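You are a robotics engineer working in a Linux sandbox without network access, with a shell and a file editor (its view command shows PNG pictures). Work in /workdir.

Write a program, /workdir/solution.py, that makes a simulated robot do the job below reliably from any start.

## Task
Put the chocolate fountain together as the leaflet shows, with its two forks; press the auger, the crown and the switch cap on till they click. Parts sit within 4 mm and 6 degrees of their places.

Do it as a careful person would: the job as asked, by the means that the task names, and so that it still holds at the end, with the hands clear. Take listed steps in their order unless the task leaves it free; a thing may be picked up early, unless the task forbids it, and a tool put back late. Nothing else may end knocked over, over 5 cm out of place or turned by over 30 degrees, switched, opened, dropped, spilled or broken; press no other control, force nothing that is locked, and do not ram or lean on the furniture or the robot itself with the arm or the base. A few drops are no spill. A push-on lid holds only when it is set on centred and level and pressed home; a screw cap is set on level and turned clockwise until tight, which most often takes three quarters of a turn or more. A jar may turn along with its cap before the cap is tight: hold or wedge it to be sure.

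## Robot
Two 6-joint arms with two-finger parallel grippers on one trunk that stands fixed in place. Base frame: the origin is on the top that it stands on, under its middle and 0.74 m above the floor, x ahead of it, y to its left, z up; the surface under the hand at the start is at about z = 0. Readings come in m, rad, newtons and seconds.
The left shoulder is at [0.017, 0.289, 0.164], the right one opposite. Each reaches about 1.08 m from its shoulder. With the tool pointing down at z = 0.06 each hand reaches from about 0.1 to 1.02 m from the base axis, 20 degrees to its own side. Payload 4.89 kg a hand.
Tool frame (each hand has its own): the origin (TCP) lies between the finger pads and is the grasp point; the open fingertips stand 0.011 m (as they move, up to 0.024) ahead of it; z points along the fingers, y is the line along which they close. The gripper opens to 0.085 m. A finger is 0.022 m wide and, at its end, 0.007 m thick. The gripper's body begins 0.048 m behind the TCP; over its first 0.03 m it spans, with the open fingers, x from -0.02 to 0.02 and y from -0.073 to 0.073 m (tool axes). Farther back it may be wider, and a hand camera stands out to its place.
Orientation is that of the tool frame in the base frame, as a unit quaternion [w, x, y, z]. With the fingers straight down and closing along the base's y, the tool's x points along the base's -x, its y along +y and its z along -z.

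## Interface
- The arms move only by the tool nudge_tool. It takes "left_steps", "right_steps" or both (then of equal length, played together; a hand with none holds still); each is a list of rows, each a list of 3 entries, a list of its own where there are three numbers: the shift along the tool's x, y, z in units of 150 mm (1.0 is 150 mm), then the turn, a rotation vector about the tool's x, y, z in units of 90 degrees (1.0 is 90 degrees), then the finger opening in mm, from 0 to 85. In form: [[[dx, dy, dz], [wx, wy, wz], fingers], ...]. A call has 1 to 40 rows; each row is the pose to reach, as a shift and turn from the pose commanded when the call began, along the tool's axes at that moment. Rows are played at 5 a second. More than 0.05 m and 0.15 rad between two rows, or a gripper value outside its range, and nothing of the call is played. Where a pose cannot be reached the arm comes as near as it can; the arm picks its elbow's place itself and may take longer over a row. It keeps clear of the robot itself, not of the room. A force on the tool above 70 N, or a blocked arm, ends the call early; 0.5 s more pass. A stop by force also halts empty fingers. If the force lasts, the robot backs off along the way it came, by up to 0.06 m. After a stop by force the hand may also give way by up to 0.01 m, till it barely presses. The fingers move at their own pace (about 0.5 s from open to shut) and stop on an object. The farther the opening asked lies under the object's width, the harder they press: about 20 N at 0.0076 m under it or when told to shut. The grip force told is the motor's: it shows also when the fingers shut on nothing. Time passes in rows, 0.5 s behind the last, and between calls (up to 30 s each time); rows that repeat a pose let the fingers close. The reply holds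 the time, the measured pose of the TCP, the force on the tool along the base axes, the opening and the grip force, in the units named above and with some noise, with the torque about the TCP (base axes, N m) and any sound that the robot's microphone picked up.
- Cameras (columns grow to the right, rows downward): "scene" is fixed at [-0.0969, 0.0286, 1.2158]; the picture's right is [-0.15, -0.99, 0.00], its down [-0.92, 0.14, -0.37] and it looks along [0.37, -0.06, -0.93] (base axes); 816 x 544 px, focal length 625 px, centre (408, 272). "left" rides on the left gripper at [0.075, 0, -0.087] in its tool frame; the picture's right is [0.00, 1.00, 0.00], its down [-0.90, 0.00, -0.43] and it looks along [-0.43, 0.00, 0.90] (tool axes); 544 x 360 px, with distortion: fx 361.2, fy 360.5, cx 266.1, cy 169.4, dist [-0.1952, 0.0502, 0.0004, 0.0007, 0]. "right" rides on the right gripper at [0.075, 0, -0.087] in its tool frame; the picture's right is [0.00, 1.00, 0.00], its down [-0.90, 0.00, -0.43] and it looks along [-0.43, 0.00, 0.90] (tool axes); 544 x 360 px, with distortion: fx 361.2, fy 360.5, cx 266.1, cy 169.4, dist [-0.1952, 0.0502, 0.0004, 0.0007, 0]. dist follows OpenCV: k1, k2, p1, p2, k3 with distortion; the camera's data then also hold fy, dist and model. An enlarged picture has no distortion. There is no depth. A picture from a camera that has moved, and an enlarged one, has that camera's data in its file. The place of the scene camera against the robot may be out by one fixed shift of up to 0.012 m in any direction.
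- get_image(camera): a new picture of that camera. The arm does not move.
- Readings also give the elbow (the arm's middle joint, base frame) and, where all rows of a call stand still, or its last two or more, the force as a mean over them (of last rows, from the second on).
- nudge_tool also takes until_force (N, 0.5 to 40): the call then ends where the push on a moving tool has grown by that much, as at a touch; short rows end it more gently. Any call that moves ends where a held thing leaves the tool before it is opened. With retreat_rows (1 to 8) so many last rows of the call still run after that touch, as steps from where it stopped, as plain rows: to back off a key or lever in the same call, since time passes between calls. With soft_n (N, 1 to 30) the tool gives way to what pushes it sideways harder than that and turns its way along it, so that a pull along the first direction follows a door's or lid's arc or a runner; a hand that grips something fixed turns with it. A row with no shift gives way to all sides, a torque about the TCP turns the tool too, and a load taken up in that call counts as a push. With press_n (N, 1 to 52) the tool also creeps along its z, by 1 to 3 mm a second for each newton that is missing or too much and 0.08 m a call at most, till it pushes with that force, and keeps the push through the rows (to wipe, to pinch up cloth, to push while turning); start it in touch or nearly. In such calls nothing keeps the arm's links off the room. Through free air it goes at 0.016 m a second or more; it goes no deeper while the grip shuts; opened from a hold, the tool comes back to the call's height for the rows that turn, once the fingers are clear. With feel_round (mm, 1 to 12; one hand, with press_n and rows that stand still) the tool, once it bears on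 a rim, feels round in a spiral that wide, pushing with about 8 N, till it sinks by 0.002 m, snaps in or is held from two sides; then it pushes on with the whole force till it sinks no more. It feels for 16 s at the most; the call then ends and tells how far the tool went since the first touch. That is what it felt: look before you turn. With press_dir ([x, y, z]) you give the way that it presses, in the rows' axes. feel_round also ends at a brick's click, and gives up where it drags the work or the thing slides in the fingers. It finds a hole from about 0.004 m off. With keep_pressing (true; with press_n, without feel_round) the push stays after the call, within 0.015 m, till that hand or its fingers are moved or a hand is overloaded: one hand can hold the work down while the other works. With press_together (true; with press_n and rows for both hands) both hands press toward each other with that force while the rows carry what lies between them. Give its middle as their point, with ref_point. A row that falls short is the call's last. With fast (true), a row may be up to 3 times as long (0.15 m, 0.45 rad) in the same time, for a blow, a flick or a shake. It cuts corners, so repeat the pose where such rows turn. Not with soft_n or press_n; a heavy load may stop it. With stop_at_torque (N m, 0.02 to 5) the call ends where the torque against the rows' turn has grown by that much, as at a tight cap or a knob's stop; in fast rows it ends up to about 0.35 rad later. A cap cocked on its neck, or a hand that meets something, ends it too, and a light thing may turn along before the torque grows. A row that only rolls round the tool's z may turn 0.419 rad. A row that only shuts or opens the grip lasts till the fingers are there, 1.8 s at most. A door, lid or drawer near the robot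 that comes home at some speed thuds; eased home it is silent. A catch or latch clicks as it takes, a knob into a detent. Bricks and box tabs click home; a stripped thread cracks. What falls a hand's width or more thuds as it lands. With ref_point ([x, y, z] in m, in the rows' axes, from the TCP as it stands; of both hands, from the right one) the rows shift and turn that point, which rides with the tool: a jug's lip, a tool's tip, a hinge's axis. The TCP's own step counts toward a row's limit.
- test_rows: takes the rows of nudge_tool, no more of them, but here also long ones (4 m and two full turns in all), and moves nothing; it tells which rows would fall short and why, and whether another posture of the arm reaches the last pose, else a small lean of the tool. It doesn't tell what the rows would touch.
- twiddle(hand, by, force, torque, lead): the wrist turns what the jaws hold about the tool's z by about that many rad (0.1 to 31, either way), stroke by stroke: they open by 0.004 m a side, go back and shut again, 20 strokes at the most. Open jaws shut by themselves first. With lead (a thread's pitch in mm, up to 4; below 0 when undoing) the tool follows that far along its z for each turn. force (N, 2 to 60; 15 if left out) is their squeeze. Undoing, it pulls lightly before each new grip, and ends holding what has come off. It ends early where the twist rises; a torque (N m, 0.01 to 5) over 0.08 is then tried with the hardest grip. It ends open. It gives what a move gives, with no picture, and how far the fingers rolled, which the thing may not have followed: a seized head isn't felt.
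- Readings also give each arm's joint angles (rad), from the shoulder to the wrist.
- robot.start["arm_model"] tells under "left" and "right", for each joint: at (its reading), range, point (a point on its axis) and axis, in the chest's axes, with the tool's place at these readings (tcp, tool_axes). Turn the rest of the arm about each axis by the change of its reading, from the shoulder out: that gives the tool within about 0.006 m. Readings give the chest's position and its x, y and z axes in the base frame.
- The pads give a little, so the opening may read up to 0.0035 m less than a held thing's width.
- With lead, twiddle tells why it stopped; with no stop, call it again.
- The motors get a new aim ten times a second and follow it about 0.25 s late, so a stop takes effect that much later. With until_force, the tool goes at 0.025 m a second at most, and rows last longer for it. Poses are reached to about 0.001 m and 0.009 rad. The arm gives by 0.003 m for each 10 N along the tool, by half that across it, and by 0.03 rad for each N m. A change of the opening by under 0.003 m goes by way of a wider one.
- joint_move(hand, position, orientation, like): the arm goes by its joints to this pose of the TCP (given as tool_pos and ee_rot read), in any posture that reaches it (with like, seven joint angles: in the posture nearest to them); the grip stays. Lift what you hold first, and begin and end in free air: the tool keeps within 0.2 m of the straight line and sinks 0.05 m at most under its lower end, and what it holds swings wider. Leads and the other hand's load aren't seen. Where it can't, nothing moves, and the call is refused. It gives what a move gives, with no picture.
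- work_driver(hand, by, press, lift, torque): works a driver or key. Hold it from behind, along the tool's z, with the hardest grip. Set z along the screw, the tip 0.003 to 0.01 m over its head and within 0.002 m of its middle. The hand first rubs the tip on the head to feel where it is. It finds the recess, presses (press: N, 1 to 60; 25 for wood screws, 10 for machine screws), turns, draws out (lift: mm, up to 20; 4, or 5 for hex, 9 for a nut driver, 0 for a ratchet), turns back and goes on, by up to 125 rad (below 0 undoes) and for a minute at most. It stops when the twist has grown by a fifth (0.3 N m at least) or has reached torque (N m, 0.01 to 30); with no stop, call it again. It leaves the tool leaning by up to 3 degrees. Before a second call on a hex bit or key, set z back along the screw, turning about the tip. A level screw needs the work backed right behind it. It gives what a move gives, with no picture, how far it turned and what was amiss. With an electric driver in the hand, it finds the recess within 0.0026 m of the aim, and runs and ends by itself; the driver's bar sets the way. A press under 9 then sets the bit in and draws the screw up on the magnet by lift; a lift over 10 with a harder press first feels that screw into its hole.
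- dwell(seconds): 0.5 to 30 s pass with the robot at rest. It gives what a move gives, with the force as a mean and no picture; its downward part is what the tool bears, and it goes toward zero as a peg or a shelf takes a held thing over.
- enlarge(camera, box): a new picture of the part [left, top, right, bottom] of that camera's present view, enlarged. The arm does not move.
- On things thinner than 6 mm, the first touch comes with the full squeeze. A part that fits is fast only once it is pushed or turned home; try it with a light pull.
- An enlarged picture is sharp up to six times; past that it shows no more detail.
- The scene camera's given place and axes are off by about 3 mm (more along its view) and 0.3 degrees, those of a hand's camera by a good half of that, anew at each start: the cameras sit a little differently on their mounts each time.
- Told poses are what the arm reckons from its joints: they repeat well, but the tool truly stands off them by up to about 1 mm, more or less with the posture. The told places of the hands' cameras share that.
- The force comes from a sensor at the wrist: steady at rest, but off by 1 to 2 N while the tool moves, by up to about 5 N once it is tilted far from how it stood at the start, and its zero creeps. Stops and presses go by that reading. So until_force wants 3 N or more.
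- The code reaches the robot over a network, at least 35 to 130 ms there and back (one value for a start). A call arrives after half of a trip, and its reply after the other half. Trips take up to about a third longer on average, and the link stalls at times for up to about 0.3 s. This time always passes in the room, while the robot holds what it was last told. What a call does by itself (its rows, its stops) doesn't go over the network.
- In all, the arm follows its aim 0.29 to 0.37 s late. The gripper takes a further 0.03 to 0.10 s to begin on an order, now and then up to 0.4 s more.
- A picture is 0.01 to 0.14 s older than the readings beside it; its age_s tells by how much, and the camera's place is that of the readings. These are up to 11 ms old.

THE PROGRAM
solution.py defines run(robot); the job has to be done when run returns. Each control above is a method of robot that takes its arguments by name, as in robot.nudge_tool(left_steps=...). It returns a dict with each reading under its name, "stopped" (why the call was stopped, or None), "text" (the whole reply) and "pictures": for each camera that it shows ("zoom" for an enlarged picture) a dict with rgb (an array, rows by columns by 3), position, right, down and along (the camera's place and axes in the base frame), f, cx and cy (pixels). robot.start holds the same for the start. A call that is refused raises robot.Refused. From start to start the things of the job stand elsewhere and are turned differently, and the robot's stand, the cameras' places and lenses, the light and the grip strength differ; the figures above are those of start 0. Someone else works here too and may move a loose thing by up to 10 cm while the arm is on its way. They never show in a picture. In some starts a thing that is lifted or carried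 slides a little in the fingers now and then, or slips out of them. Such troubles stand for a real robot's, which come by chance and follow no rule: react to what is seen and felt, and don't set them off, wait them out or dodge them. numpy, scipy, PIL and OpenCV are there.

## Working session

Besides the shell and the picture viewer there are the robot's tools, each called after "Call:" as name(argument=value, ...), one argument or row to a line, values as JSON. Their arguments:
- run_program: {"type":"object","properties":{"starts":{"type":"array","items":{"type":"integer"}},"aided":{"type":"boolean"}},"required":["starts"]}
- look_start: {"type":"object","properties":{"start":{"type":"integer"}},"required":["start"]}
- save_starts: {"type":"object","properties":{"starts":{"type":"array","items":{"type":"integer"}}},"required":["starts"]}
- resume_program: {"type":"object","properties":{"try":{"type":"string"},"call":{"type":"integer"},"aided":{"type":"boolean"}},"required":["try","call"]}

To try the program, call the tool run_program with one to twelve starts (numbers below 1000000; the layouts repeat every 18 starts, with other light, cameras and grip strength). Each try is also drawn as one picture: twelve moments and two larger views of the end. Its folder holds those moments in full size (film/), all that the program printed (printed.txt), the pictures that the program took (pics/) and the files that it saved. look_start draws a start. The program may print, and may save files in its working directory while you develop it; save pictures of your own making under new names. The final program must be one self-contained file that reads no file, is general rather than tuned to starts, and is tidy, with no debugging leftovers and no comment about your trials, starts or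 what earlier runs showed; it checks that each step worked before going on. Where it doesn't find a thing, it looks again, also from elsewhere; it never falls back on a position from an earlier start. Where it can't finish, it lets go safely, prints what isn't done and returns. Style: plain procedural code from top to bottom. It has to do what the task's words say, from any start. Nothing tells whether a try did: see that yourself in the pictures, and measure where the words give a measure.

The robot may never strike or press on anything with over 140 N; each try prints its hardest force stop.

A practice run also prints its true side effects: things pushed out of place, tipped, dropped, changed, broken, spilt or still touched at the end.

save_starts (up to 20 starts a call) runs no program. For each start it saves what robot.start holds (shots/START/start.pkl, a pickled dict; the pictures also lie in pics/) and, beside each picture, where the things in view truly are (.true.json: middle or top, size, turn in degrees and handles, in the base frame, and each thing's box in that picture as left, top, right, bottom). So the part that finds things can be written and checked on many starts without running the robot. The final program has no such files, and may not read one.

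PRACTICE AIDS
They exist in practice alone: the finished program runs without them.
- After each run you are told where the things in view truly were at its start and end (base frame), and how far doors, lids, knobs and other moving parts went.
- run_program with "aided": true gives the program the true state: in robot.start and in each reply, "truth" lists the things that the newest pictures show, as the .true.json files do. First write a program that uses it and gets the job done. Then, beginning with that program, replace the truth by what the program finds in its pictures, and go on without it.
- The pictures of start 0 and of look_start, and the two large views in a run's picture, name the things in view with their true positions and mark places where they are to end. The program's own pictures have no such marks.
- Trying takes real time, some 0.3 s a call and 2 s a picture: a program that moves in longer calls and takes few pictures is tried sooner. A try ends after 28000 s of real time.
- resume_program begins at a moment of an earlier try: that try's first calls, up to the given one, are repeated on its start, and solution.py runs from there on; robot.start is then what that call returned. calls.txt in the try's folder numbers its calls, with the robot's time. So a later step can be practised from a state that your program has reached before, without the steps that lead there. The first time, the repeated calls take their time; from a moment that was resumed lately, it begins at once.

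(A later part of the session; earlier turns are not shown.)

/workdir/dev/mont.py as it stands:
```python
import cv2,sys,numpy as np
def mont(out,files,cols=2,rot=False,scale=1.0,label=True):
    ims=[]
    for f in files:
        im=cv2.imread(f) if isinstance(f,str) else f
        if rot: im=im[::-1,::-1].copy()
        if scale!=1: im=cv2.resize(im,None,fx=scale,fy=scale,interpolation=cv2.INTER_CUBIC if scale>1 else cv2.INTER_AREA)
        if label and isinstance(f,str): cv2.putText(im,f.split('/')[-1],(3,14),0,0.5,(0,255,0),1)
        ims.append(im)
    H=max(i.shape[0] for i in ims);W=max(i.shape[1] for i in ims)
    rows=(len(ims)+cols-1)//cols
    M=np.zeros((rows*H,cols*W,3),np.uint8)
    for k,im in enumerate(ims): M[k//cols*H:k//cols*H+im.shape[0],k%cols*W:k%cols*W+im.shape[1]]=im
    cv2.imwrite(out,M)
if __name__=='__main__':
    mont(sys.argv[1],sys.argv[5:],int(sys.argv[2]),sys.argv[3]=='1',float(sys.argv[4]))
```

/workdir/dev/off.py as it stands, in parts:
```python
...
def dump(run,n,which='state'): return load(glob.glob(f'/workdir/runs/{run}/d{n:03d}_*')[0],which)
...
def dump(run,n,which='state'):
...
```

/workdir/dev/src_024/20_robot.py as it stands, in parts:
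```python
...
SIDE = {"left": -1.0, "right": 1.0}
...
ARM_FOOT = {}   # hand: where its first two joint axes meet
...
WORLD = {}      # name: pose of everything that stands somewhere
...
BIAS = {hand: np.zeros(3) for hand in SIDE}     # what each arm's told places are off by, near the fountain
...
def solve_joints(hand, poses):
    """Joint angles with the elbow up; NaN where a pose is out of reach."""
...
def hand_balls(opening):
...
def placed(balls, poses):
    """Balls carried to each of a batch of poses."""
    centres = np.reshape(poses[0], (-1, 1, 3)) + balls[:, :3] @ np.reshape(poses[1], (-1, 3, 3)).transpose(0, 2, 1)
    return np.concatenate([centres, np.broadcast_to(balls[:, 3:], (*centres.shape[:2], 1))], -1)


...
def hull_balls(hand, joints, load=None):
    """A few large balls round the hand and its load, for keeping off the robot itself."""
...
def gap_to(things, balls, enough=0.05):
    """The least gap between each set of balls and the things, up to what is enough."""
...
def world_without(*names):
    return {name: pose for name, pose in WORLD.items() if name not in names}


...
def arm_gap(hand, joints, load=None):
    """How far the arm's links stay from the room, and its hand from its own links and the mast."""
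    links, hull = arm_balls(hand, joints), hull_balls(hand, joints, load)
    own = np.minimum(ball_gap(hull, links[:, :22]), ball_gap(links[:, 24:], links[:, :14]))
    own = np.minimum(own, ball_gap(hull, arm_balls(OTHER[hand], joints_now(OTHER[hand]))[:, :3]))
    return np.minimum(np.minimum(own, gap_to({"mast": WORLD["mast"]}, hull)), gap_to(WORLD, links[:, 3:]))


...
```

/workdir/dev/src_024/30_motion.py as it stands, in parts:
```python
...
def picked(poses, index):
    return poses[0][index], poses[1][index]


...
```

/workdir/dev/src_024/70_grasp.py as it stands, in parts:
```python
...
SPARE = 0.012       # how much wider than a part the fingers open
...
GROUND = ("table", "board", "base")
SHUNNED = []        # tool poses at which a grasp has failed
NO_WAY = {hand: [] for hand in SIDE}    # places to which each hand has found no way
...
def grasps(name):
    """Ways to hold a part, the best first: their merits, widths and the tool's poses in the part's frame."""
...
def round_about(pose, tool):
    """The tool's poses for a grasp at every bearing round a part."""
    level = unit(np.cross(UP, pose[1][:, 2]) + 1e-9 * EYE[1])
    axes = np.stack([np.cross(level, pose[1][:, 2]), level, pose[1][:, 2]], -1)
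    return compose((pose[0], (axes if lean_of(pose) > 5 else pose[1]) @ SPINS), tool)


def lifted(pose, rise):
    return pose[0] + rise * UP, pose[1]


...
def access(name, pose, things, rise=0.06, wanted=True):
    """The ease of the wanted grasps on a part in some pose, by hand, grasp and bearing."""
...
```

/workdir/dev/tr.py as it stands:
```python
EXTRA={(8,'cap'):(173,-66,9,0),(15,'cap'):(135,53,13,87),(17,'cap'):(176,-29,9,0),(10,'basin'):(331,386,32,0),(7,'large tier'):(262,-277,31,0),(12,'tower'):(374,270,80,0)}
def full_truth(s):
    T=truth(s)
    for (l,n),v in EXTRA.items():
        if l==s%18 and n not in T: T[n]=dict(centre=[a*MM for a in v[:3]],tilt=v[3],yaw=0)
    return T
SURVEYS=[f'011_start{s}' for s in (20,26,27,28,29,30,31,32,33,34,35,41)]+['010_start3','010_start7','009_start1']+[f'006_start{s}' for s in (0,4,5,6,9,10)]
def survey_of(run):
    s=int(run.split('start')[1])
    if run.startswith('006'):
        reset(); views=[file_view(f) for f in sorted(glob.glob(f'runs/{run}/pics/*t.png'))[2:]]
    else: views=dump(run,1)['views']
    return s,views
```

Call:
run_program(
  starts=[126,127,128,129,132,133,134,135,136,137,138,139],
)

```text
start 126: the program ran to its end; ended at 897 s after 555 calls; force stops 0; side effects: none; picture: runs/024_start126/film.png
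truly, at the start (base frame, m): fountain basin middle [0.246, 0.383, 0.032], turned 72.0 degrees; fountain tower middle [0.451, 0.316, 0.08], turned -111.0 degrees; large tier middle [0.138, -0.181, 0.03], turned -101.0 degrees; middle tier middle [0.419, 0.172, 0.031], turned -87.0 degrees; small tier middle [0.304, -0.35, 0.026], turned 58.0 degrees; dipping fork middle [0.329, -0.23, 0.075], turned -90.0 degrees; dipping fork middle [0.379, -0.29, 0.075], turned -90.0 degrees; auger middle [0.418, -0.205, 0.078], turned -90.0 degrees; fountain crown middle [0.15, 0.016, 0.027], turned -169.0 degrees; switch cap middle [0.307, -0.176, 0.024], turned -10.0 degrees; fountain leaflet middle [0.597, 0.048, 0.133], turned -89.0 degrees; fountain base middle [0.283, 0.04, 0.056], turned -90.0 degrees; walnut board middle [0.303, 0.04, 0.033], turned -90.0 degrees
truly, at the end (base frame, m): fountain basin middle [0.282, 0.04, 0.09], turned 131.0 degrees; fountain tower middle [0.282, 0.04, 0.142], turned -111.0 degrees; large tier middle [0.283, 0.039, 0.123], turned -101.0 degrees; middle tier middle [0.282, 0.039, 0.153], turned -87.0 degrees; small tier middle [0.282, 0.04, 0.181], turned 60.0 degrees; dipping fork middle [0.329, -0.23, 0.075], turned -90.0 degrees; dipping fork middle [0.379, -0.29, 0.075], turned -90.0 degrees; auger middle [0.283, 0.04, 0.148], turned -90.0 degrees; fountain crown middle [0.15, 0.016, 0.027], turned -169.0 degrees; switch cap middle [0.283, 0.146, 0.04], turned -6.0 degrees
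Not put on: crown, green fork, yellow fork

start 127: the program ran to its end; ended at 633 s after 340 calls; force stops 0; side effects: none; picture: runs/024_start127/film.png
truly, at the start (base frame, m): fountain basin middle [0.239, 0.285, 0.032], turned 175.0 degrees; fountain tower middle [0.458, 0.287, 0.08], turned -80.0 degrees; large tier middle [0.263, -0.255, 0.031], turned 33.0 degrees; middle tier middle [0.47, 0.174, 0.031], turned 90.0 degrees; small tier middle [0.557, -0.249, 0.016], turned 43.0 degrees; dipping fork middle [0.379, -0.23, 0.075], turned -90.0 degrees; dipping fork middle [0.429, -0.29, 0.075], turned -90.0 degrees; auger middle [0.468, -0.205, 0.078], turned -90.0 degrees; fountain crown middle [0.491, 0.015, 0.027], turned -14.0 degrees; switch cap middle [0.369, -0.129, 0.024], turned -141.0 degrees; fountain leaflet middle [0.641, 0.035, 0.133], turned -88.0 degrees; fountain base middle [0.333, 0.04, 0.056], turned -90.0 degrees; walnut board middle [0.353, 0.04, 0.033], turned -90.0 degrees
truly, at the end (base frame, m): fountain basin middle [0.333, 0.041, 0.09], turned 175.0 degrees; fountain tower middle [0.334, 0.04, 0.142], turned -80.0 degrees; large tier middle [0.334, 0.04, 0.123], turned -47.0 degrees; middle tier middle [0.334, 0.04, 0.153], turned 91.0 degrees; small tier middle [0.333, 0.041, 0.181], turned 42.0 degrees; dipping fork middle [0.308, -0.069, 0.089], turned -90.0 degrees; dipping fork middle [0.357, -0.069, 0.089], turned -91.0 degrees; fountain crown middle [0.334, 0.04, 0.211], turned -14.0 degrees
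The fountain is put together.

start 128: the program ran to its end; ended at 636 s after 340 calls; force stops 0; side effects: none; picture: runs/024_start128/film.png
truly, at the start (base frame, m): fountain basin middle [0.262, 0.273, 0.032], turned 175.0 degrees; fountain tower middle [0.477, 0.382, 0.08], turned -124.0 degrees; large tier middle [0.231, -0.243, 0.031], turned 171.0 degrees; middle tier middle [0.473, 0.226, 0.031], turned 172.0 degrees; small tier middle [0.443, -0.12, 0.031], turned -90.0 degrees; dipping fork middle [0.379, -0.23, 0.075], turned -90.0 degrees; dipping fork middle [0.429, -0.29, 0.075], turned -90.0 degrees; auger middle [0.468, -0.205, 0.078], turned -90.0 degrees; fountain crown middle [0.179, -0.088, 0.02], turned -108.0 degrees; switch cap middle [0.51, -0.117, 0.024], turned 107.0 degrees; fountain leaflet middle [0.646, 0.028, 0.133], turned -90.0 degrees; fountain base middle [0.333, 0.04, 0.056], turned -90.0 degrees; walnut board middle [0.353, 0.04, 0.033], turned -90.0 degrees
truly, at the end (base frame, m): fountain basin middle [0.333, 0.04, 0.09], turned 175.0 degrees; fountain tower middle [0.334, 0.04, 0.142], turned -174.0 degrees; large tier middle [0.334, 0.04, 0.123], turned 91.0 degrees; middle tier middle [0.333, 0.04, 0.153], turned 171.0 degrees; small tier middle [0.334, 0.04, 0.181], turned -90.0 degrees; dipping fork middle [0.309, -0.067, 0.089], turned -91.0 degrees; dipping fork middle [0.357, -0.068, 0.089], turned -90.0 degrees; auger middle [0.333, 0.04, 0.148], turned -90.0 degrees; fountain crown middle [0.334, 0.04, 0.211], turned -111.0 degrees; switch cap middle [0.333, 0.146, 0.04], turned 136.0 degrees
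The fountain is put together.

start 129: the program ran to its end; ended at 923 s after 523 calls; force stops 0; side effects: none; picture: runs/024_start129/film.png
truly, at the start (base frame, m): fountain basin middle [0.342, 0.388, 0.032], turned -93.0 degrees; fountain tower middle [0.479, 0.378, 0.08], turned 17.0 degrees; large tier middle [0.259, -0.252, 0.031], turned 98.0 degrees; middle tier middle [0.451, 0.21, 0.031], turned -90.0 degrees; small tier middle [0.514, -0.332, 0.025], turned 174.0 degrees; dipping fork middle [0.379, -0.23, 0.075], turned -90.0 degrees; dipping fork middle [0.429, -0.29, 0.075], turned -90.0 degrees; auger middle [0.468, -0.205, 0.078], turned -90.0 degrees; fountain crown middle [0.483, -0.059, 0.027], turned 165.0 degrees; switch cap middle [0.236, 0.235, 0.024], turned 144.0 degrees; fountain leaflet middle [0.639, 0.12, 0.133], turned -93.0 degrees; fountain base middle [0.333, 0.04, 0.056], turned -90.0 degrees; walnut board middle [0.353, 0.04, 0.033], turned -90.0 degrees
truly, at the end (base frame, m): fountain basin middle [0.333, 0.04, 0.09], turned -99.0 degrees; fountain tower middle [0.334, 0.04, 0.142], turned -32.0 degrees; large tier middle [0.334, 0.04, 0.123], turned 17.0 degrees; middle tier middle [0.334, 0.04, 0.153], turned -90.0 degrees; small tier middle [0.334, 0.04, 0.181], turned -130.0 degrees; dipping fork middle [0.31, -0.069, 0.089], turned -90.0 degrees; dipping fork middle [0.359, -0.068, 0.089], turned -89.0 degrees; auger middle [0.333, 0.04, 0.148], turned -90.0 degrees; fountain crown middle [0.334, 0.04, 0.211], turned 158.0 degrees; switch cap middle [0.333, 0.146, 0.04], turned 144.0 degrees
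The fountain is put together.

start 132: the program ran to its end; ended at 719 s after 384 calls; force stops 0; side effects: none; picture: runs/024_start132/film.png
truly, at the start (base frame, m): fountain basin middle [0.213, 0.242, 0.032], turned -43.0 degrees; fountain tower middle [0.641, 0.209, 0.02], turned 82.0 degrees; large tier middle [0.22, -0.349, 0.031], turned -29.0 degrees; middle tier middle [0.162, -0.027, 0.025], turned 25.0 degrees; small tier middle [0.488, -0.115, 0.031], turned 178.0 degrees; dipping fork middle [0.379, -0.33, 0.075], turned -90.0 degrees; dipping fork middle [0.429, -0.39, 0.075], turned -90.0 degrees; auger middle [0.468, -0.305, 0.078], turned -90.0 degrees; fountain crown middle [0.55, -0.331, 0.012], turned 100.0 degrees; fountain leaflet middle [0.645, -0.07, 0.133], turned -90.0 degrees; fountain base middle [0.333, -0.06, 0.056], turned -90.0 degrees; walnut board middle [0.353, -0.06, 0.033], turned -90.0 degrees
truly, at the end (base frame, m): fountain basin middle [0.332, -0.06, 0.09], turned -43.0 degrees; fountain tower middle [0.333, -0.06, 0.142], turned 106.0 degrees; large tier middle [0.332, -0.059, 0.123], turned -79.0 degrees; middle tier middle [0.333, -0.06, 0.153], turned 25.0 degrees; small tier middle [0.333, -0.06, 0.181], turned 178.0 degrees; dipping fork middle [0.308, -0.168, 0.089], turned -90.0 degrees; dipping fork middle [0.358, -0.169, 0.089], turned -90.0 degrees; auger middle [0.333, -0.06, 0.148], turned -60.0 degrees; fountain crown middle [0.333, -0.06, 0.211], turned 101.0 degrees
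The fountain is put together.

start 133: the program ran to its end; ended at 636 s after 338 calls; force stops 0; side effects: none; picture: runs/024_start133/film.png
truly, at the start (base frame, m): fountain basin middle [0.232, 0.316, 0.032], turned 10.0 degrees; fountain tower middle [0.423, 0.34, 0.08], turned -109.0 degrees; large tier middle [0.262, -0.277, 0.031], turned -15.0 degrees; middle tier middle [0.451, 0.21, 0.031], turned -90.0 degrees; small tier middle [0.477, -0.044, 0.031], turned -149.0 degrees; dipping fork middle [0.379, -0.23, 0.075], turned -90.0 degrees; dipping fork middle [0.429, -0.29, 0.075], turned -90.0 degrees; auger middle [0.468, -0.205, 0.078], turned -90.0 degrees; fountain crown middle [0.21, 0.044, 0.027], turned -94.0 degrees; switch cap middle [0.212, -0.019, 0.024], turned -159.0 degrees; fountain leaflet middle [0.64, 0.04, 0.133], turned -90.0 degrees; fountain base middle [0.333, 0.04, 0.056], turned -90.0 degrees
truly, at the end (base frame, m): fountain basin middle [0.332, 0.04, 0.09], turned 10.0 degrees; fountain tower middle [0.332, 0.04, 0.142], turned -109.0 degrees; large tier middle [0.333, 0.04, 0.123], turned -115.0 degrees; middle tier middle [0.332, 0.04, 0.153], turned -89.0 degrees; small tier middle [0.333, 0.04, 0.181], turned -149.0 degrees; dipping fork middle [0.31, -0.069, 0.089], turned -91.0 degrees; dipping fork middle [0.357, -0.067, 0.089], turned -91.0 degrees; auger middle [0.333, 0.04, 0.148], turned -90.0 degrees; fountain crown middle [0.332, 0.04, 0.211], turned -94.0 degrees; switch cap middle [0.333, 0.146, 0.04], turned -158.0 degrees
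The fountain is put together.

start 134: the program ran to its end; ended at 726 s after 402 calls; force stops 0; side effects: none; picture: runs/024_start134/film.png
truly, at the start (base frame, m): fountain basin middle [0.263, 0.299, 0.032], turned 160.0 degrees; fountain tower middle [0.418, 0.262, 0.08], turned 144.0 degrees; large tier middle [0.197, -0.281, 0.031], turned -20.0 degrees; middle tier middle [0.544, 0.294, 0.025], turned -130.0 degrees; small tier middle [0.443, -0.17, 0.031], turned -90.0 degrees; dipping fork middle [0.379, -0.28, 0.075], turned -90.0 degrees; dipping fork middle [0.429, -0.34, 0.075], turned -90.0 degrees; auger middle [0.468, -0.255, 0.078], turned -90.0 degrees; fountain crown middle [0.465, 0.016, 0.027], turned -105.0 degrees; fountain leaflet middle [0.641, -0.082, 0.133], turned -89.0 degrees; fountain base middle [0.333, -0.01, 0.056], turned -90.0 degrees; walnut board middle [0.353, -0.01, 0.033], turned -90.0 degrees
truly, at the end (base frame, m): fountain basin middle [0.333, -0.009, 0.09], turned 160.0 degrees; fountain tower middle [0.333, -0.01, 0.142], turned 144.0 degrees; large tier middle [0.333, -0.01, 0.123], turned -20.0 degrees; middle tier middle [0.333, -0.01, 0.153], turned -170.0 degrees; small tier middle [0.333, -0.01, 0.181], turned -90.0 degrees; dipping fork middle [0.31, -0.118, 0.089], turned -92.0 degrees; dipping fork middle [0.357, -0.117, 0.089], turned -91.0 degrees; auger middle [0.333, -0.01, 0.148], turned -90.0 degrees; fountain crown middle [0.333, -0.01, 0.211], turned -104.0 degrees; switch cap middle [0.333, 0.096, 0.04], turned -142.0 degrees
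The fountain is put together.

start 135: the program ran to its end; ended at 784 s after 381 calls; force stops 0; side effects: none; picture: runs/024_start135/film.png
truly, at the start (base frame, m): fountain basin middle [0.212, 0.272, 0.032], turned 179.0 degrees; fountain tower middle [0.419, 0.366, 0.08], turned -18.0 degrees; large tier middle [0.331, -0.35, 0.027], turned 81.0 degrees; middle tier middle [0.482, 0.237, 0.031], turned -91.0 degrees; small tier middle [0.471, -0.056, 0.031], turned -30.0 degrees; dipping fork middle [0.379, -0.23, 0.075], turned -90.0 degrees; dipping fork middle [0.429, -0.29, 0.075], turned -90.0 degrees; auger middle [0.468, -0.205, 0.078], turned -90.0 degrees; fountain crown middle [0.168, -0.015, 0.021], turned 84.0 degrees; switch cap middle [0.354, -0.133, 0.024], turned 97.0 degrees; fountain leaflet middle [0.649, 0.059, 0.133], turned -90.0 degrees; fountain base middle [0.333, 0.04, 0.056], turned -90.0 degrees; walnut board middle [0.353, 0.04, 0.033], turned -90.0 degrees
truly, at the end (base frame, m): fountain basin middle [0.333, 0.039, 0.09], turned 179.0 degrees; fountain tower middle [0.333, 0.04, 0.142], turned -18.0 degrees; large tier middle [0.334, 0.04, 0.123], turned 81.0 degrees; middle tier middle [0.334, 0.04, 0.153], turned -90.0 degrees; small tier middle [0.333, 0.04, 0.181], turned -30.0 degrees; dipping fork middle [0.309, -0.069, 0.089], turned -90.0 degrees; dipping fork middle [0.356, -0.068, 0.089], turned -90.0 degrees; auger middle [0.333, 0.04, 0.148], turned -90.0 degrees; fountain crown middle [0.333, 0.04, 0.211], turned -110.0 degrees; switch cap middle [0.333, 0.146, 0.04], turned 97.0 degrees
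The fountain is put together.

start 136: the program ran to its end; ended at 720 s after 373 calls; force stops 0; side effects: none; picture: runs/024_start136/film.png
truly, at the start (base frame, m): fountain basin middle [0.331, 0.386, 0.032], turned -126.0 degrees; fountain tower middle [0.648, 0.316, 0.02], turned 92.0 degrees; middle tier middle [0.451, 0.21, 0.031], turned -90.0 degrees; small tier middle [0.503, -0.292, 0.031], turned 106.0 degrees; dipping fork middle [0.379, -0.23, 0.075], turned -90.0 degrees; dipping fork middle [0.429, -0.29, 0.075], turned -90.0 degrees; auger middle [0.468, -0.205, 0.078], turned -90.0 degrees; fountain crown middle [0.468, -0.02, 0.027], turned -90.0 degrees; fountain leaflet middle [0.64, 0.024, 0.133], turned -88.0 degrees; fountain base middle [0.333, 0.04, 0.056], turned -90.0 degrees; walnut board middle [0.353, 0.04, 0.033], turned -90.0 degrees
truly, at the end (base frame, m): fountain basin middle [0.333, 0.04, 0.09], turned -125.0 degrees; large tier middle [0.333, 0.041, 0.123], turned -118.0 degrees; middle tier middle [0.333, 0.041, 0.153], turned -89.0 degrees; small tier middle [0.333, 0.041, 0.181], turned 104.0 degrees; dipping fork middle [0.309, -0.067, 0.089], turned -91.0 degrees; dipping fork middle [0.357, -0.068, 0.089], turned -91.0 degrees; fountain crown middle [0.333, 0.041, 0.211], turned -89.0 degrees; switch cap middle [0.333, 0.146, 0.04], turned -62.0 degrees
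The fountain is put together.

start 137: the program ran to its end; ended at 645 s after 343 calls; force stops 0; side effects: none; picture: runs/024_start137/film.png
truly, at the start (base frame, m): fountain basin middle [0.226, 0.265, 0.032], turned -64.0 degrees; fountain tower middle [0.451, 0.286, 0.08], turned 28.0 degrees; large tier middle [0.168, -0.107, 0.027], turned -93.0 degrees; middle tier middle [0.446, 0.177, 0.031], turned 10.0 degrees; small tier middle [0.522, -0.427, 0.025], turned 121.0 degrees; dipping fork middle [0.379, -0.33, 0.075], turned -90.0 degrees; dipping fork middle [0.429, -0.39, 0.075], turned -90.0 degrees; auger middle [0.468, -0.305, 0.078], turned -90.0 degrees; fountain crown middle [0.482, -0.082, 0.027], turned -23.0 degrees; switch cap middle [0.507, 0.032, 0.024], turned -165.0 degrees; fountain leaflet middle [0.636, -0.074, 0.133], turned -90.0 degrees; fountain base middle [0.333, -0.06, 0.056], turned -90.0 degrees; walnut board middle [0.353, -0.06, 0.033], turned -90.0 degrees
truly, at the end (base frame, m): fountain basin middle [0.332, -0.06, 0.09], turned -63.0 degrees; fountain tower middle [0.333, -0.06, 0.142], turned 28.0 degrees; large tier middle [0.333, -0.06, 0.123], turned -93.0 degrees; middle tier middle [0.334, -0.059, 0.153], turned 9.0 degrees; small tier middle [0.334, -0.06, 0.181], turned 172.0 degrees; dipping fork middle [0.31, -0.167, 0.089], turned -90.0 degrees; dipping fork middle [0.359, -0.168, 0.089], turned -91.0 degrees; auger middle [0.333, -0.06, 0.148], turned -61.0 degrees; fountain crown middle [0.333, -0.06, 0.211], turned -24.0 degrees; switch cap middle [0.333, 0.046, 0.04], turned -165.0 degrees
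The fountain is put together.

start 138: the program ran to its end; ended at 763 s after 382 calls; force stops 0; side effects: none; picture: runs/024_start138/film.png
truly, at the start (base frame, m): fountain basin middle [0.205, 0.225, 0.032], turned 95.0 degrees; fountain tower middle [0.374, 0.27, 0.08], turned -68.0 degrees; large tier middle [0.217, -0.311, 0.031], turned 150.0 degrees; middle tier middle [0.474, 0.081, 0.031], turned 10.0 degrees; small tier middle [0.514, -0.431, 0.025], turned -131.0 degrees; dipping fork middle [0.379, -0.33, 0.075], turned -90.0 degrees; dipping fork middle [0.429, -0.39, 0.075], turned -90.0 degrees; auger middle [0.468, -0.305, 0.078], turned -90.0 degrees; fountain crown middle [0.485, -0.085, 0.027], turned 5.0 degrees; switch cap middle [0.533, 0.194, 0.013], turned 90.0 degrees; fountain base middle [0.333, -0.06, 0.056], turned -90.0 degrees; walnut board middle [0.353, -0.06, 0.033], turned -90.0 degrees; fountain leaflet middle [0.64, -0.06, 0.133], turned -90.0 degrees
truly, at the end (base frame, m): fountain basin middle [0.333, -0.06, 0.09], turned 95.0 degrees; fountain tower middle [0.333, -0.06, 0.142], turned -68.0 degrees; large tier middle [0.334, -0.06, 0.123], turned 150.0 degrees; middle tier middle [0.334, -0.059, 0.153], turned 9.0 degrees; small tier middle [0.334, -0.06, 0.181], turned -82.0 degrees; dipping fork middle [0.31, -0.167, 0.089], turned -90.0 degrees; dipping fork middle [0.356, -0.169, 0.089], turned -89.0 degrees; auger middle [0.333, -0.06, 0.148], turned -50.0 degrees; fountain crown middle [0.333, -0.06, 0.211], turned 5.0 degrees
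The fountain is put together.

start 139: the program ran to its end; ended at 708 s after 363 calls; force stops 0; side effects: none; picture: runs/024_start139/film.png
truly, at the start (base frame, m): fountain basin middle [0.222, 0.206, 0.032], turned -130.0 degrees; fountain tower middle [0.501, 0.224, 0.08], turned -113.0 degrees; large tier middle [0.267, -0.356, 0.031], turned -42.0 degrees; middle tier middle [0.476, 0.036, 0.031], turned -100.0 degrees; small tier middle [0.443, -0.22, 0.031], turned -90.0 degrees; dipping fork middle [0.379, -0.33, 0.075], turned -90.0 degrees; dipping fork middle [0.43, -0.39, 0.075], turned -90.0 degrees; auger middle [0.468, -0.305, 0.078], turned -90.0 degrees; fountain crown middle [0.465, -0.098, 0.027], turned 12.0 degrees; switch cap middle [0.42, -0.339, 0.024], turned 75.0 degrees; fountain leaflet middle [0.642, -0.044, 0.133], turned -89.0 degrees; fountain base middle [0.333, -0.06, 0.056], turned -90.0 degrees; walnut board middle [0.353, -0.06, 0.033], turned -90.0 degrees
truly, at the end (base frame, m): fountain basin middle [0.333, -0.06, 0.09], turned -131.0 degrees; fountain tower middle [0.334, -0.06, 0.142], turned -112.0 degrees; large tier middle [0.334, -0.06, 0.123], turned -132.0 degrees; middle tier middle [0.334, -0.059, 0.153], turned -100.0 degrees; small tier middle [0.334, -0.059, 0.181], turned -90.0 degrees; dipping fork middle [0.309, -0.167, 0.089], turned -89.0 degrees; dipping fork middle [0.356, -0.168, 0.089], turned -91.0 degrees; auger middle [0.333, -0.06, 0.148], turned -42.0 degrees; fountain crown middle [0.334, -0.06, 0.211], turned 11.0 degrees; switch cap middle [0.333, 0.046, 0.04], turned 75.0 degrees
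The fountain is put together.
```

```bash
cd /workdir && awk '/===== small tier/{f=1} f' runs/024_start126/log.txt | cut -c1-260 | head -70; python3 dev/sum.py 024 | cut -c1-220 | head -60
```

```text
 263  506 put_on  ===== small tier True (6s)
 271  518  examine #53 left crown True mid [149.5  16.5  26.5] t0.0: r0.72 q0.81 t0, r0.72 q0.81 t0, r0.40 q0.27 t144, r0.41 q0.26 t143, r0.41 q0.26 t143 
 271  518  next_plan #54 crown: None 
 277  528  examine #55 left crown True mid [149.5  16.4  26.5] t0.0: r0.72 q0.82 t0, r0.72 q0.82 t0, r0.38 q0.26 t144, r0.38 q0.26 t144, r0.37 q0.27 t143 
 277  528  next_plan #56 crown: None 
 307  562  survey #57  
 307  562  find_parts  green fork [329, -230, 75] t0 0.53; yellow fork [379, -290, 75] t0 0.61 
 313  571  examine #58 left crown True mid [149.5  16.5  26.5] t0.0: r0.73 q0.81 t0, r0.73 q0.81 t0, r0.41 q0.29 t143, r0.41 q0.27 t143, r0.41 q0.29 t143 
 313  571  next_plan #59 crown: None 
 319  581  examine #60 left crown True mid [149.6  16.3  26.5] t0.0: r0.71 q0.81 t0, r0.71 q0.81 t0, r0.38 q0.26 t145, r0.38 q0.26 t145, r0.37 q0.26 t144 
 319  581  next_plan #61 crown: None 
 325  590  examine #62 left crown True mid [149.5  16.1  26.5] t0.0: r0.74 q0.83 t0, r0.74 q0.83 t0, r0.39 q0.28 t144, r0.36 q0.26 t144, r0.34 q0.27 t134 
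 325  590  next_plan #63 crown: None 
 355  626  survey #64  
 355  626  find_parts  green fork [329, -230, 75] t0 0.52; yellow fork [379, -290, 75] t0 0.64 
 361  636  examine #65 left crown True mid [149.5  16.4  26.5] t0.0: r0.74 q0.82 t0, r0.74 q0.82 t0, r0.42 q0.28 t144, r0.41 q0.27 t143, r0.41 q0.28 t144 
 361  636  next_plan #66 crown: None 
 367  645  examine #67 left crown True mid [149.4  16.3  26.5] t0.0: r0.70 q0.81 t0, r0.70 q0.81 t0, r0.36 q0.28 t143, r0.39 q0.27 t145, r0.38 q0.27 t144 
 367  645  next_plan #68 crown: None 
 373  655  examine #69 left crown True mid [149.6  16.3  26.5] t0.0: r0.75 q0.83 t0, r0.75 q0.83 t0, r0.39 q0.27 t144, r0.36 q0.26 t144, r0.32 q0.20 t142 
 373  655  next_plan #70 crown: None 
 403  691  survey #71  
 403  691  find_parts  green fork [330, -230, 75] t0 0.51; yellow fork [379, -290, 75] t0 0.61 
 409  700  examine #72 left crown True mid [149.6  16.4  26.5] t0.0: r0.74 q0.81 t0, r0.74 q0.81 t0, r0.42 q0.28 t144, r0.41 q0.29 t143, r0.42 q0.28 t144 
 409  700  next_plan #73 crown: None 
 415  710  examine #74 left crown True mid [149.4  16.3  26.5] t0.0: r0.73 q0.82 t0, r0.73 q0.82 t0, r0.38 q0.27 t144, r0.36 q0.27 t143, r0.36 q0.27 t143 
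 415  710  next_plan #75 crown: None 
 421  720  examine #76 left crown True mid [149.4  16.2  26.5] t0.0: r0.73 q0.83 t0, r0.73 q0.83 t0, r0.40 q0.27 t144, r0.36 q0.26 t142, r0.34 q0.24 t135 
 421  720  next_plan #77 crown: None 
 451  755  survey #78  
 451  755  find_parts  green fork [329, -231, 75] t0 0.51; yellow fork [380, -291, 75] t0 0.62 
 457  764  examine #79 left crown True mid [149.4  16.5  26.5] t0.0: r0.74 q0.81 t0, r0.74 q0.81 t0, r0.41 q0.30 t143, r0.41 q0.30 t143, r0.42 q0.27 t143 
 457  764  next_plan #80 crown: None 
 463  774  examine #81 left crown True mid [149.4  16.4  26.5] t0.0: r0.71 q0.81 t0, r0.71 q0.81 t0, r0.37 q0.27 t144, r0.35 q0.26 t142, r0.36 q0.28 t144 
 463  774  next_plan #82 crown: None 
 469  784  examine #83 left crown True mid [149.5  16.2  26.5] t0.0: r0.75 q0.83 t0, r0.75 q0.83 t0, r0.40 q0.28 t144, r0.34 q0.19 t143, r0.36 q0.27 t141 
 469  784  next_plan #84 crown: None 
 499  819  survey #85  
 499  819  find_parts  green fork [329, -231, 75] t0 0.52; yellow fork [379, -290, 75] t0 0.63 
 505  828  examine #86 left crown True mid [149.5  16.5  26.5] t0.0: r0.73 q0.81 t0, r0.73 q0.81 t0, r0.41 q0.28 t144, r0.41 q0.26 t143, r0.41 q0.28 t144 
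 505  828  next_plan #87 crown: None 
 511  838  examine #88 left crown True mid [149.5  16.3  26.5] t0.0: r0.73 q0.82 t0, r0.73 q0.82 t0, r0.38 q0.26 t144, r0.37 q0.26 t144, r0.37 q0.28 t142 
 511  838  next_plan #89 crown: None 
 517  847  examine #90 left crown True mid [149.6  16.2  26.5] t0.0: r0.71 q0.82 t0, r0.71 q0.82 t0, r0.40 q0.27 t143, r0.38 q0.26 t147, r0.34 q0.20 t141 
 517  847  next_plan #91 crown: None 
 547  883  survey #92  
 547  883  find_parts  green fork [329, -230, 75] t0 0.52; yellow fork [379, -290, 75] t0 0.61 
 553  892  examine #93 left crown True mid [149.5  16.5  26.5] t0.0: r0.74 q0.81 t0, r0.74 q0.81 t0, r0.40 q0.26 t143, r0.41 q0.27 t143, r0.41 q0.26 t143 
 553  892  next_plan #94 crown: None 
 553  892 put_on  ===== crown False (71s)
 555  898 cpu 173 s
--- 024_start126
 183  352    > {'until_force': 6} [282.6  39.3 179. ] F [-0.2  0.4  0.8] o34.9 stopped in row 34 (right hand): the force on the tool changed by as much as was asked; the commanded pose now lies on the row's lin
 271  518  next_plan #54 crown: None 
 277  528  next_plan #56 crown: None 
 307  562  survey #57  
 313  571  next_plan #59 crown: None 
 319  581  next_plan #61 crown: None 
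 325  590  next_plan #63 crown: None 
 355  626  survey #64  
 361  636  next_plan #66 crown: None 
 367  645  next_plan #68 crown: None 
 373  655  next_plan #70 crown: None 
 403  691  survey #71  
 409  700  next_plan #73 crown: None 
 415  710  next_plan #75 crown: None 
 421  720  next_plan #77 crown: None 
 451  755  survey #78  
 457  764  next_plan #80 crown: None 
 463  774  next_plan #82 crown: None 
 469  784  next_plan #84 crown: None 
 499  819  survey #85  
 505  828  next_plan #87 crown: None 
 511  838  next_plan #89 crown: None 
 517  847  next_plan #91 crown: None 
 547  883  survey #92  
 553  892  next_plan #94 crown: None 
 553  892 put_on  ===== crown False (71s)
 555  898 cpu 173 s
--- 024_start127
 175  320    > {'until_force': 6} [333.7  41.6 178.5] F [-0.6 -0.1  0.9] o34.7 stopped in row 34 (right hand): the force on the tool changed by as much as was asked; the commanded pose now lies on the row's lin
 340  633 cpu 98 s
--- 024_start128
 169  307    > {'until_force': 6} [334.2  39.2 178.3] F [0.2 0.5 0.6] o34.7 stopped in row 34 (left hand): the force on the tool changed by as much as was asked; the commanded pose now lies on the row's line, a
 267  500  examine #53 right crown True mid [180.3 -88.8  19.7] t32.5: r0.63 q0.80 t33, r0.63 q0.80 t33, r0.35 q0.30 t118, r0.34 q0.30 t147, r0.31 q0.31 t154, r0.62 q0.82 t33, r0.62 q0.82 t33, r0.26 q0.26 t120,
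 278  523  seat_seen #58 seat [333.7  39.8 199.5] t0.0 off [0. 0. 0.] tower q0.00 d[0. 0. 0.] | tower q0.00 d[0. 0. 0.] 
 340  636 cpu 115 s
--- 024_start129
 110  210    > {} [371.7 310.8 180.8] F [ 1.3 -0.1 -0.1] o41.1 stopped in row 9 (left hand): the held thing left the tool; the commanded pose is now the measured one
 110  212   travel  FAILED left stopped in row 9 (left hand): the held thing left the tool; the commanded pose is now the measured one 
 110  212  carry #15 FAILED 
 112  216  empty_hand  EMPTY left 
 121  225  find_base_again #16 [332.1  39.2  15. ] t0.0 base q0.68 d[ 0.  -0.1  0. ] (4s)
 136  252  look_round #17 basin ['0.75 [343.9 381.3  31.4] t0.0', '0.49 [340.4 386.1  56.8] t165.7', '0.49 [342.9 386.2  56.6] t167.4', '0.49 [340.7 385.3  54.8] t168.0'] (5s)
 155  290  check_grip #22 True grip [-15.1  -0.7  33.4] ty28.5 tx0.0 basin q0.33 d[0.1 0.2 0.1] | basin q0.74 d[-0.2  0.1 -0.4] | basin q0.76 d[-0.   0.2 -0. ] best basin q0.77 d[ 1. -0. -1.] 
 214  396    > {'until_force': 6} [332.4  39.9 178.7] F [-0.3 -0.3  1.3] o34.5 stopped in row 34 (left hand): the force on the tool changed by as much as was asked; the commanded pose now lies on the row's line
 291  545    > {} [ 534.8 -344.   221.7] F [ 0.1 -0.2  0. ] o26.1 stopped in row 8 (right hand): the held thing left the tool; the commanded pose is now the measured one
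 291  548   travel  FAILED right stopped in row 8 (right hand): the held thing left the tool; the commanded pose is now the measured one 
 291  548  carry #59 FAILED 
 293  551  empty_hand  EMPTY right 
 304  564  find_base_again #60 [332.3  39.2  15. ] t0.0 base q0.62 d[-0.6  0.4  0. ] (5s)
 315  585  look_round #61 small tier ['0.63 [ 511.5 -330.8   24.1] t14.1', '0.51 [ 510.4 -331.1   28.4] t11.8', '0.26 [ 512.2 -329.    15.1] t154.6', '0.24 [ 511.2 -330.8   16. ] t159.3'] 
 331  608    > {} [ 532.5 -339.1  235.5] F [-0.6  0.6 -0.8] o26.4 stopped in row 8 (right hand): the held thing left the tool; the commanded pose is now the measured one
 331  610   travel  FAILED right stopped in row 8 (right hand): the held thing left the tool; the commanded pose is now the measured one 
 331  610  carry #66 FAILED 
 333  614  empty_hand  EMPTY right 
 344  626  find_base_again #67 [332.2  39.1  15. ] t0.0 base q0.63 d[-0.3  0.2  0. ] (5s)
 374  664  survey #68  
 383  677  look_round #69 small tier ['0.63 [ 515.8 -328.2   23.7] t14.2', '0.61 [ 515.4 -328.2   25.2] t14.8', '0.27 [ 516.2 -325.9   14.4] t158.7', '0.24 [ 514.3 -328.    16.2] t158.9'] 
 424  752  carry #81 FAILED 
 426  755  empty_hand  EMPTY left 
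```

View /workdir/runs/024_start126/film.png

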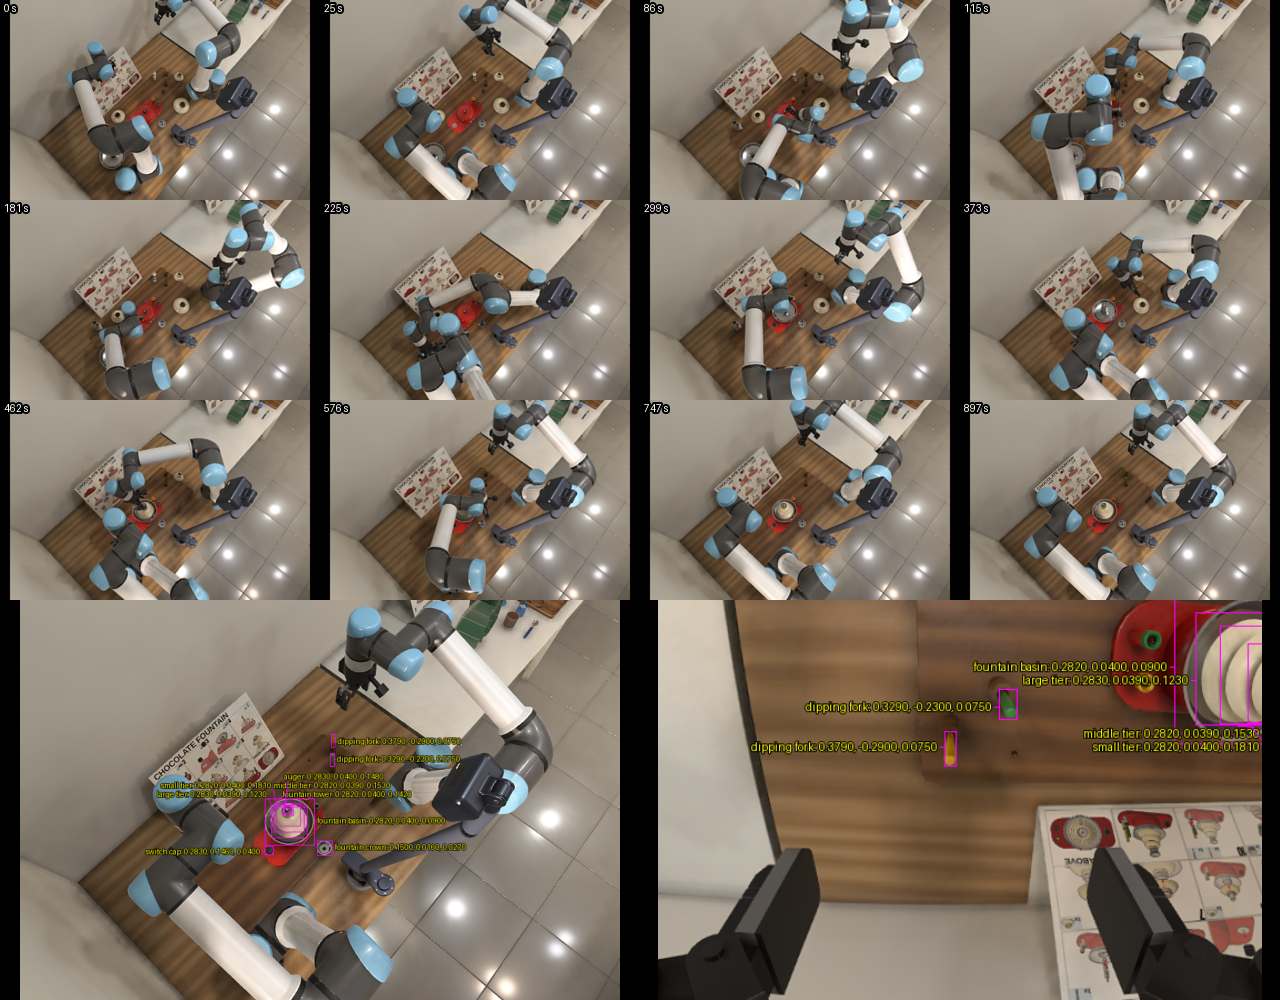

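```bash
cd /workdir && export OMP_NUM_THREADS=1 OPENBLAS_NUM_THREADS=1 && for r in runs/*_start{0,36,90,108,126}; do echo $r; grep -h "next_plan.*crown" $r/log.txt | head -3 | cut -c1-160; done; cat > tmp/c4.py <<'E'
exec(open('/workdir/dev/off.py').read())
for run,n in (('024_start126',54),):
    d=dump(run,n,'before')
    for k,p in WORLD.items(): print(k,p[0],np.degrees(np.arctan2(p[1][1,0],p[1][0,0])).round(1))
    print(ARM_FOOT, BIAS, NO_WAY, len(SHUNNED))
    name='crown'; things=world_without(name)
    takes=access(name,WORLD[name],things); print(np.isfinite(takes).sum((1,2)), takes.max())
    for drop in things:
        t=access(name,WORLD[name],world_without(name,drop)) if drop not in('mast',) else None
        if t is not None: print(drop,np.isfinite(t).sum((1,2)), t.max())
E
python3 tmp/c4.py
```

```text
runs/006_start0
runs/021_start0
 356  651  next_plan #68 crown: crown left -0.8 tilt 0 goal None 
runs/022_start0
 267  520  next_plan #54 crown: crown left -0.8 tilt 0 goal None 
runs/023_start0
runs/012_start36
 318  570  next_plan #66 crown: crown right -0.7 tilt 0 goal None 
runs/016_start90
 264  474  next_plan #54 crown: crown left -0.7 tilt 0 goal None 
runs/019_start108
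 345  594  next_plan #61 crown: None 
 351  603  next_plan #63 crown: crown right -0.9 tilt 0 goal None 
runs/024_start126
 271  518  next_plan #54 crown: None 
 277  528  next_plan #56 crown: None 
 313  571  next_plan #59 crown: None 
table [0. 0. 0.] 0.0
mast [0. 0. 0.] 0.0
back wall [0.6944 0.0416 0.    ] -0.0
side wall [0.2823 0.6455 0.    ] -0.0
base [0.2824 0.0403 0.015 ] 0.0
leaflet [0.4987 0.0462 0.    ] 0.7
board [0.3004 0.039  0.    ] 0.0
green holder [ 0.3289 -0.2308  0.015 ] 0.0
yellow holder [ 0.3792 -0.2903  0.015 ] 0.0
green fork [ 0.3289 -0.2308  0.015 ] 0.0
yellow fork [ 0.3792 -0.2903  0.015 ] 0.0
crown [0.1495 0.0165 0.015 ] 0.0
cap [0.2824 0.146  0.0315] 0.0
basin [0.2824 0.0403 0.073 ] 0.0
auger [0.2824 0.0403 0.0855] 0.0
tower [0.2824 0.0403 0.077 ] 0.0
large tier [0.2824 0.0403 0.107 ] 0.0
middle tier [0.2824 0.0403 0.1365] 0.0
small tier [0.2824 0.0403 0.165 ] 0.0
{'left': array([0.06 , 0.42 , 0.164]), 'right': array([ 0.06 , -0.42 ,  0.164])} {'left': array([ 0.    ,  0.    , -0.0004]), 'right': array([-0.0001,  0.0007, -0.001 ])} {'left': [], 'right': []} 0
[0 0] -inf
table [0 0] -inf
back wall [0 0] -inf
side wall [0 0] -inf
base [0 0] -inf
leaflet [0 0] -inf
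board [0 0] -inf
green holder [0 0] -inf
yellow holder [0 0] -inf
green fork [0 0] -inf
yellow fork [0 0] -inf
cap [0 0] -inf
basin [30 27] -0.8275442575036154
auger [0 0] -inf
tower [0 0] -inf
large tier [0 0] -inf
middle tier [0 0] -inf
small tier [0 0] -infgrep: runs/006_start0/log.txt: No such file or directory
```

```bash
cd /workdir && export OMP_NUM_THREADS=1 OPENBLAS_NUM_THREADS=1 && cat > tmp/c4.py <<'E'
exec(open('/workdir/dev/off.py').read())
d=dump('024_start126',54,'before')
name='crown'; things=world_without(name)
merits,widths,tools=grasps(name)
rows=[]
for k in range(len(widths)):
    poses=round_about(WORLD[name],picked(tools,k)); A=tools[1][k]; tilt=np.degrees(np.arctan2(A[2,0],-A[2,2]))
    g=np.full(36,0.05); gg=g.copy()
    for up,op in [(0,widths[k])]+[(u,widths[k]+SPARE) for u in np.linspace(0,0.06,4)]:
        b=placed(hand_balls(round(op,3)),lifted(poses,up))
        g=np.minimum(g,gap_to({n:things[n] for n in things if n not in GROUND},b)); gg=np.minimum(gg,gap_to({n:things[n] for n in GROUND},b))
    for hand in SIDE:
        J=[solve_joints(hand,lifted(poses,u)) for u in (0,0.06)]
        for s in range(36):
            if g[s]>-0.002 and gg[s]>0.001:
                ok=all(np.isfinite(j[s]).all() for j in J)
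                if ok:
                    ag=min(arm_gap(hand,j[s:s+1])[0] for j in J); mast=min(gap_to({'mast':WORLD['mast']},hull_balls(hand,j[s:s+1]))[0] for j in J)
                    realmast=min(gap_to({'mast':WORLD['mast']},placed(hand_balls(round(widths[k]+SPARE,3)),lifted(picked(poses,slice(s,s+1)),u)))[0] for u in (0,0.03,0.06))
                    rows.append((min(g[s]-0.003,ag-0.018),hand,k,round(merits[k],2),round(tilt),round(widths[k]*1000),s*10,round(g[s]*1000,1),round(gg[s]*1000,1),round(ag*1000,1),round(mast*1000,1),round(realmast*1000,1)))
rows.sort(reverse=True)
print('slack hand k merit tilt width spin gap ground armgap hullmast realmast')
for r in rows[:40]: print('%.1f'%(r[0]*1000),*r[1:])
E
python3 tmp/c4.py; cat dev/t2.py
```

```text
slack hand k merit tilt width spin gap ground armgap hullmast realmast
-0.1 right 0 1.62 0 50 150 9.0 15.5 17.9 17.9 22.9
-0.1 left 0 1.62 0 50 150 9.0 15.5 17.9 17.9 22.9
-0.6 right 0 1.62 0 50 220 9.8 15.5 17.4 17.4 22.5
-0.6 left 0 1.62 0 50 220 9.8 15.5 17.4 17.4 22.5
-1.9 right 1 1.46 -10 50 220 1.1 13.7 26.3 26.3 33.1
-1.9 left 1 1.46 -10 50 220 1.1 13.7 26.3 26.3 33.1
-2.0 right 1 1.46 -10 50 160 1.0 13.7 33.3 33.3 37.1
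-2.0 left 1 1.46 -10 50 160 1.0 13.7 33.3 33.3 37.1
-2.2 right 0 1.62 0 50 140 0.8 15.5 17.4 17.4 22.5
-2.2 left 0 1.62 0 50 140 0.8 15.5 17.4 17.4 22.5
-2.6 right 0 1.62 0 50 210 0.4 15.5 17.9 17.9 22.9
-2.6 left 0 1.62 0 50 210 0.4 15.5 17.9 17.9 22.9
-3.1 right 0 1.62 0 50 160 10.1 15.5 14.9 14.9 19.9
-3.1 left 0 1.62 0 50 160 10.1 15.5 14.9 14.9 19.9
-4.5 right 2 1.46 10 50 50 -1.5 13.7 17.6 17.6 19.6
-4.5 left 2 1.46 10 50 50 -1.5 13.7 17.6 17.6 19.6
-4.5 left 1 1.46 -10 50 230 -1.5 13.7 19.0 19.0 26.7
-4.8 right 1 1.46 -10 50 150 -1.8 13.7 34.3 34.3 38.7
-4.8 left 1 1.46 -10 50 150 -1.8 13.7 34.3 34.3 38.7
-4.9 right 0 1.62 0 50 170 0.7 15.5 13.1 13.1 18.1
-4.9 left 0 1.62 0 50 170 0.7 15.5 13.1 13.1 18.1
-5.7 left 2 1.46 10 50 350 3.9 13.7 12.3 12.3 14.3
-5.7 right 2 1.46 10 50 350 3.9 13.7 12.3 12.3 14.3
-5.7 right 2 1.46 10 50 20 3.6 13.7 12.3 12.3 14.3
-5.7 left 2 1.46 10 50 30 3.9 13.7 12.3 12.3 14.3
-5.7 right 2 1.46 10 50 330 -1.8 13.7 12.3 12.3 14.3
-5.7 right 2 1.46 10 50 30 3.9 13.7 12.3 12.3 14.3
-5.7 right 2 1.46 10 50 0 3.6 13.7 12.3 12.3 14.3
-5.7 left 2 1.46 10 50 20 3.6 13.7 12.3 12.3 14.3
-5.7 left 2 1.46 10 50 0 3.6 13.7 12.3 12.3 14.3
-5.7 right 2 1.46 10 50 340 5.9 13.7 12.3 12.3 14.3
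-5.7 left 2 1.46 10 50 40 5.8 13.7 12.3 12.3 14.3
-5.7 left 2 1.46 10 50 340 5.9 13.7 12.3 12.3 14.3
-5.7 left 2 1.46 10 50 330 -1.8 13.7 12.3 12.3 14.3
-5.7 right 2 1.46 10 50 40 5.8 13.7 12.3 12.3 14.3
-5.7 right 2 1.46 10 50 10 3.6 13.7 12.3 12.3 14.3
-5.7 left 2 1.46 10 50 10 3.6 13.7 12.3 12.3 14.3
-6.8 left 0 1.62 0 50 230 9.3 15.5 11.2 11.2 16.3
-7.0 right 0 1.62 0 50 320 0.8 15.5 11.0 11.0 13.0
-7.0 left 0 1.62 0 50 320 0.8 15.5 11.0 11.0 13.0
exec(open('/workdir/dev/off.py').read()); exec(open('/workdir/dev/tr.py').read())
def true_world(s):
    reset(); MOUNTED.clear(); T=full_truth(s); b=np.array(T['base']['centre'])*[1,1,0] if 'base' in T else np.array([0.333,0.04,0])
    WORLD.update({'base':(b+BOARD_TOP*UP,EYE),'board':(b+[0.02,0,0],EYE),'back wall':(b+[0.414,0,0],EYE),'side wall':(b+[0,0.604,0],EYE)})
    if 'leaflet' in T: WORLD['leaflet']=(np.array(T['leaflet']['centre'])*[1,1,0]-[0.096,0,0],yawed(T['leaflet']['yaw']+90))
    for n in SURE:
        t=T[n]; ax=UP
        if t['tilt']>5:
            a=np.radians(t['yaw']-90); l=np.radians(t['tilt'])
            if t['tilt']<60:
                d=(np.array(t['centre'])-WORLD['board'][0])[:2]; k=np.argmax(abs(d)-BOARD_HALF); a=np.arctan2(*(np.sign(d)*np.eye(2)[k])[::-1])
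            ax=np.array([np.sin(l)*np.cos(a),np.sin(l)*np.sin(a),np.cos(l)])
        note(n,(np.array(t['centre'])-ax*height(n)/2,frame_along(ax)))
    for h in SIDE: set_arm(h,np.array([0,-.55,1.75,1.2,1.57,0]))
    return T
def tilt_of(plan): A=plan['tool'][1]; return np.degrees(np.arctan2(np.hypot(*A[:2,2]),-A[2,2]))*np.sign(A[2,0] if abs(A[2,0])>1e-6 else 1)
def solve(n,verbose=True):
    out=''
    for k in range(4):
        t=time.time(); plan=next_plan(n)
        if not plan: return out+'%s NONE(%.0fs)'%(n,time.time()-t),False
        o=plan['name']
        out+='%s %s %.1f t%.0f%s'%(o[:3]+o[-1],plan['hand'][0],plan['merit'],tilt_of(plan),'(%.0fs)'%(time.time()-t) if time.time()-t>5 else '')
        WORLD[o]=plan['goal'] or seat_of(n)
        if not plan['goal']: MOUNTED.append(n); return out,True
        out+=' ->%s l%.0f; '%((middle(o,plan['goal'])[:2]*1000).round().astype(int).tolist(),lean_of(plan['goal']))
    return out+'LOOP',False


if __name__=='__main__':
  for s in map(int,sys.argv[1:]):
    T=true_world(s); line='start %d: '%s; t=time.time()
    for n in STEPS:
        o,ok=solve(n); line+=o+' | '
        if not ok: WORLD[n]=seat_of(n); MOUNTED.append(n)
    print(line,'%.0fs'%(time.time()-t),flush=True)
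```

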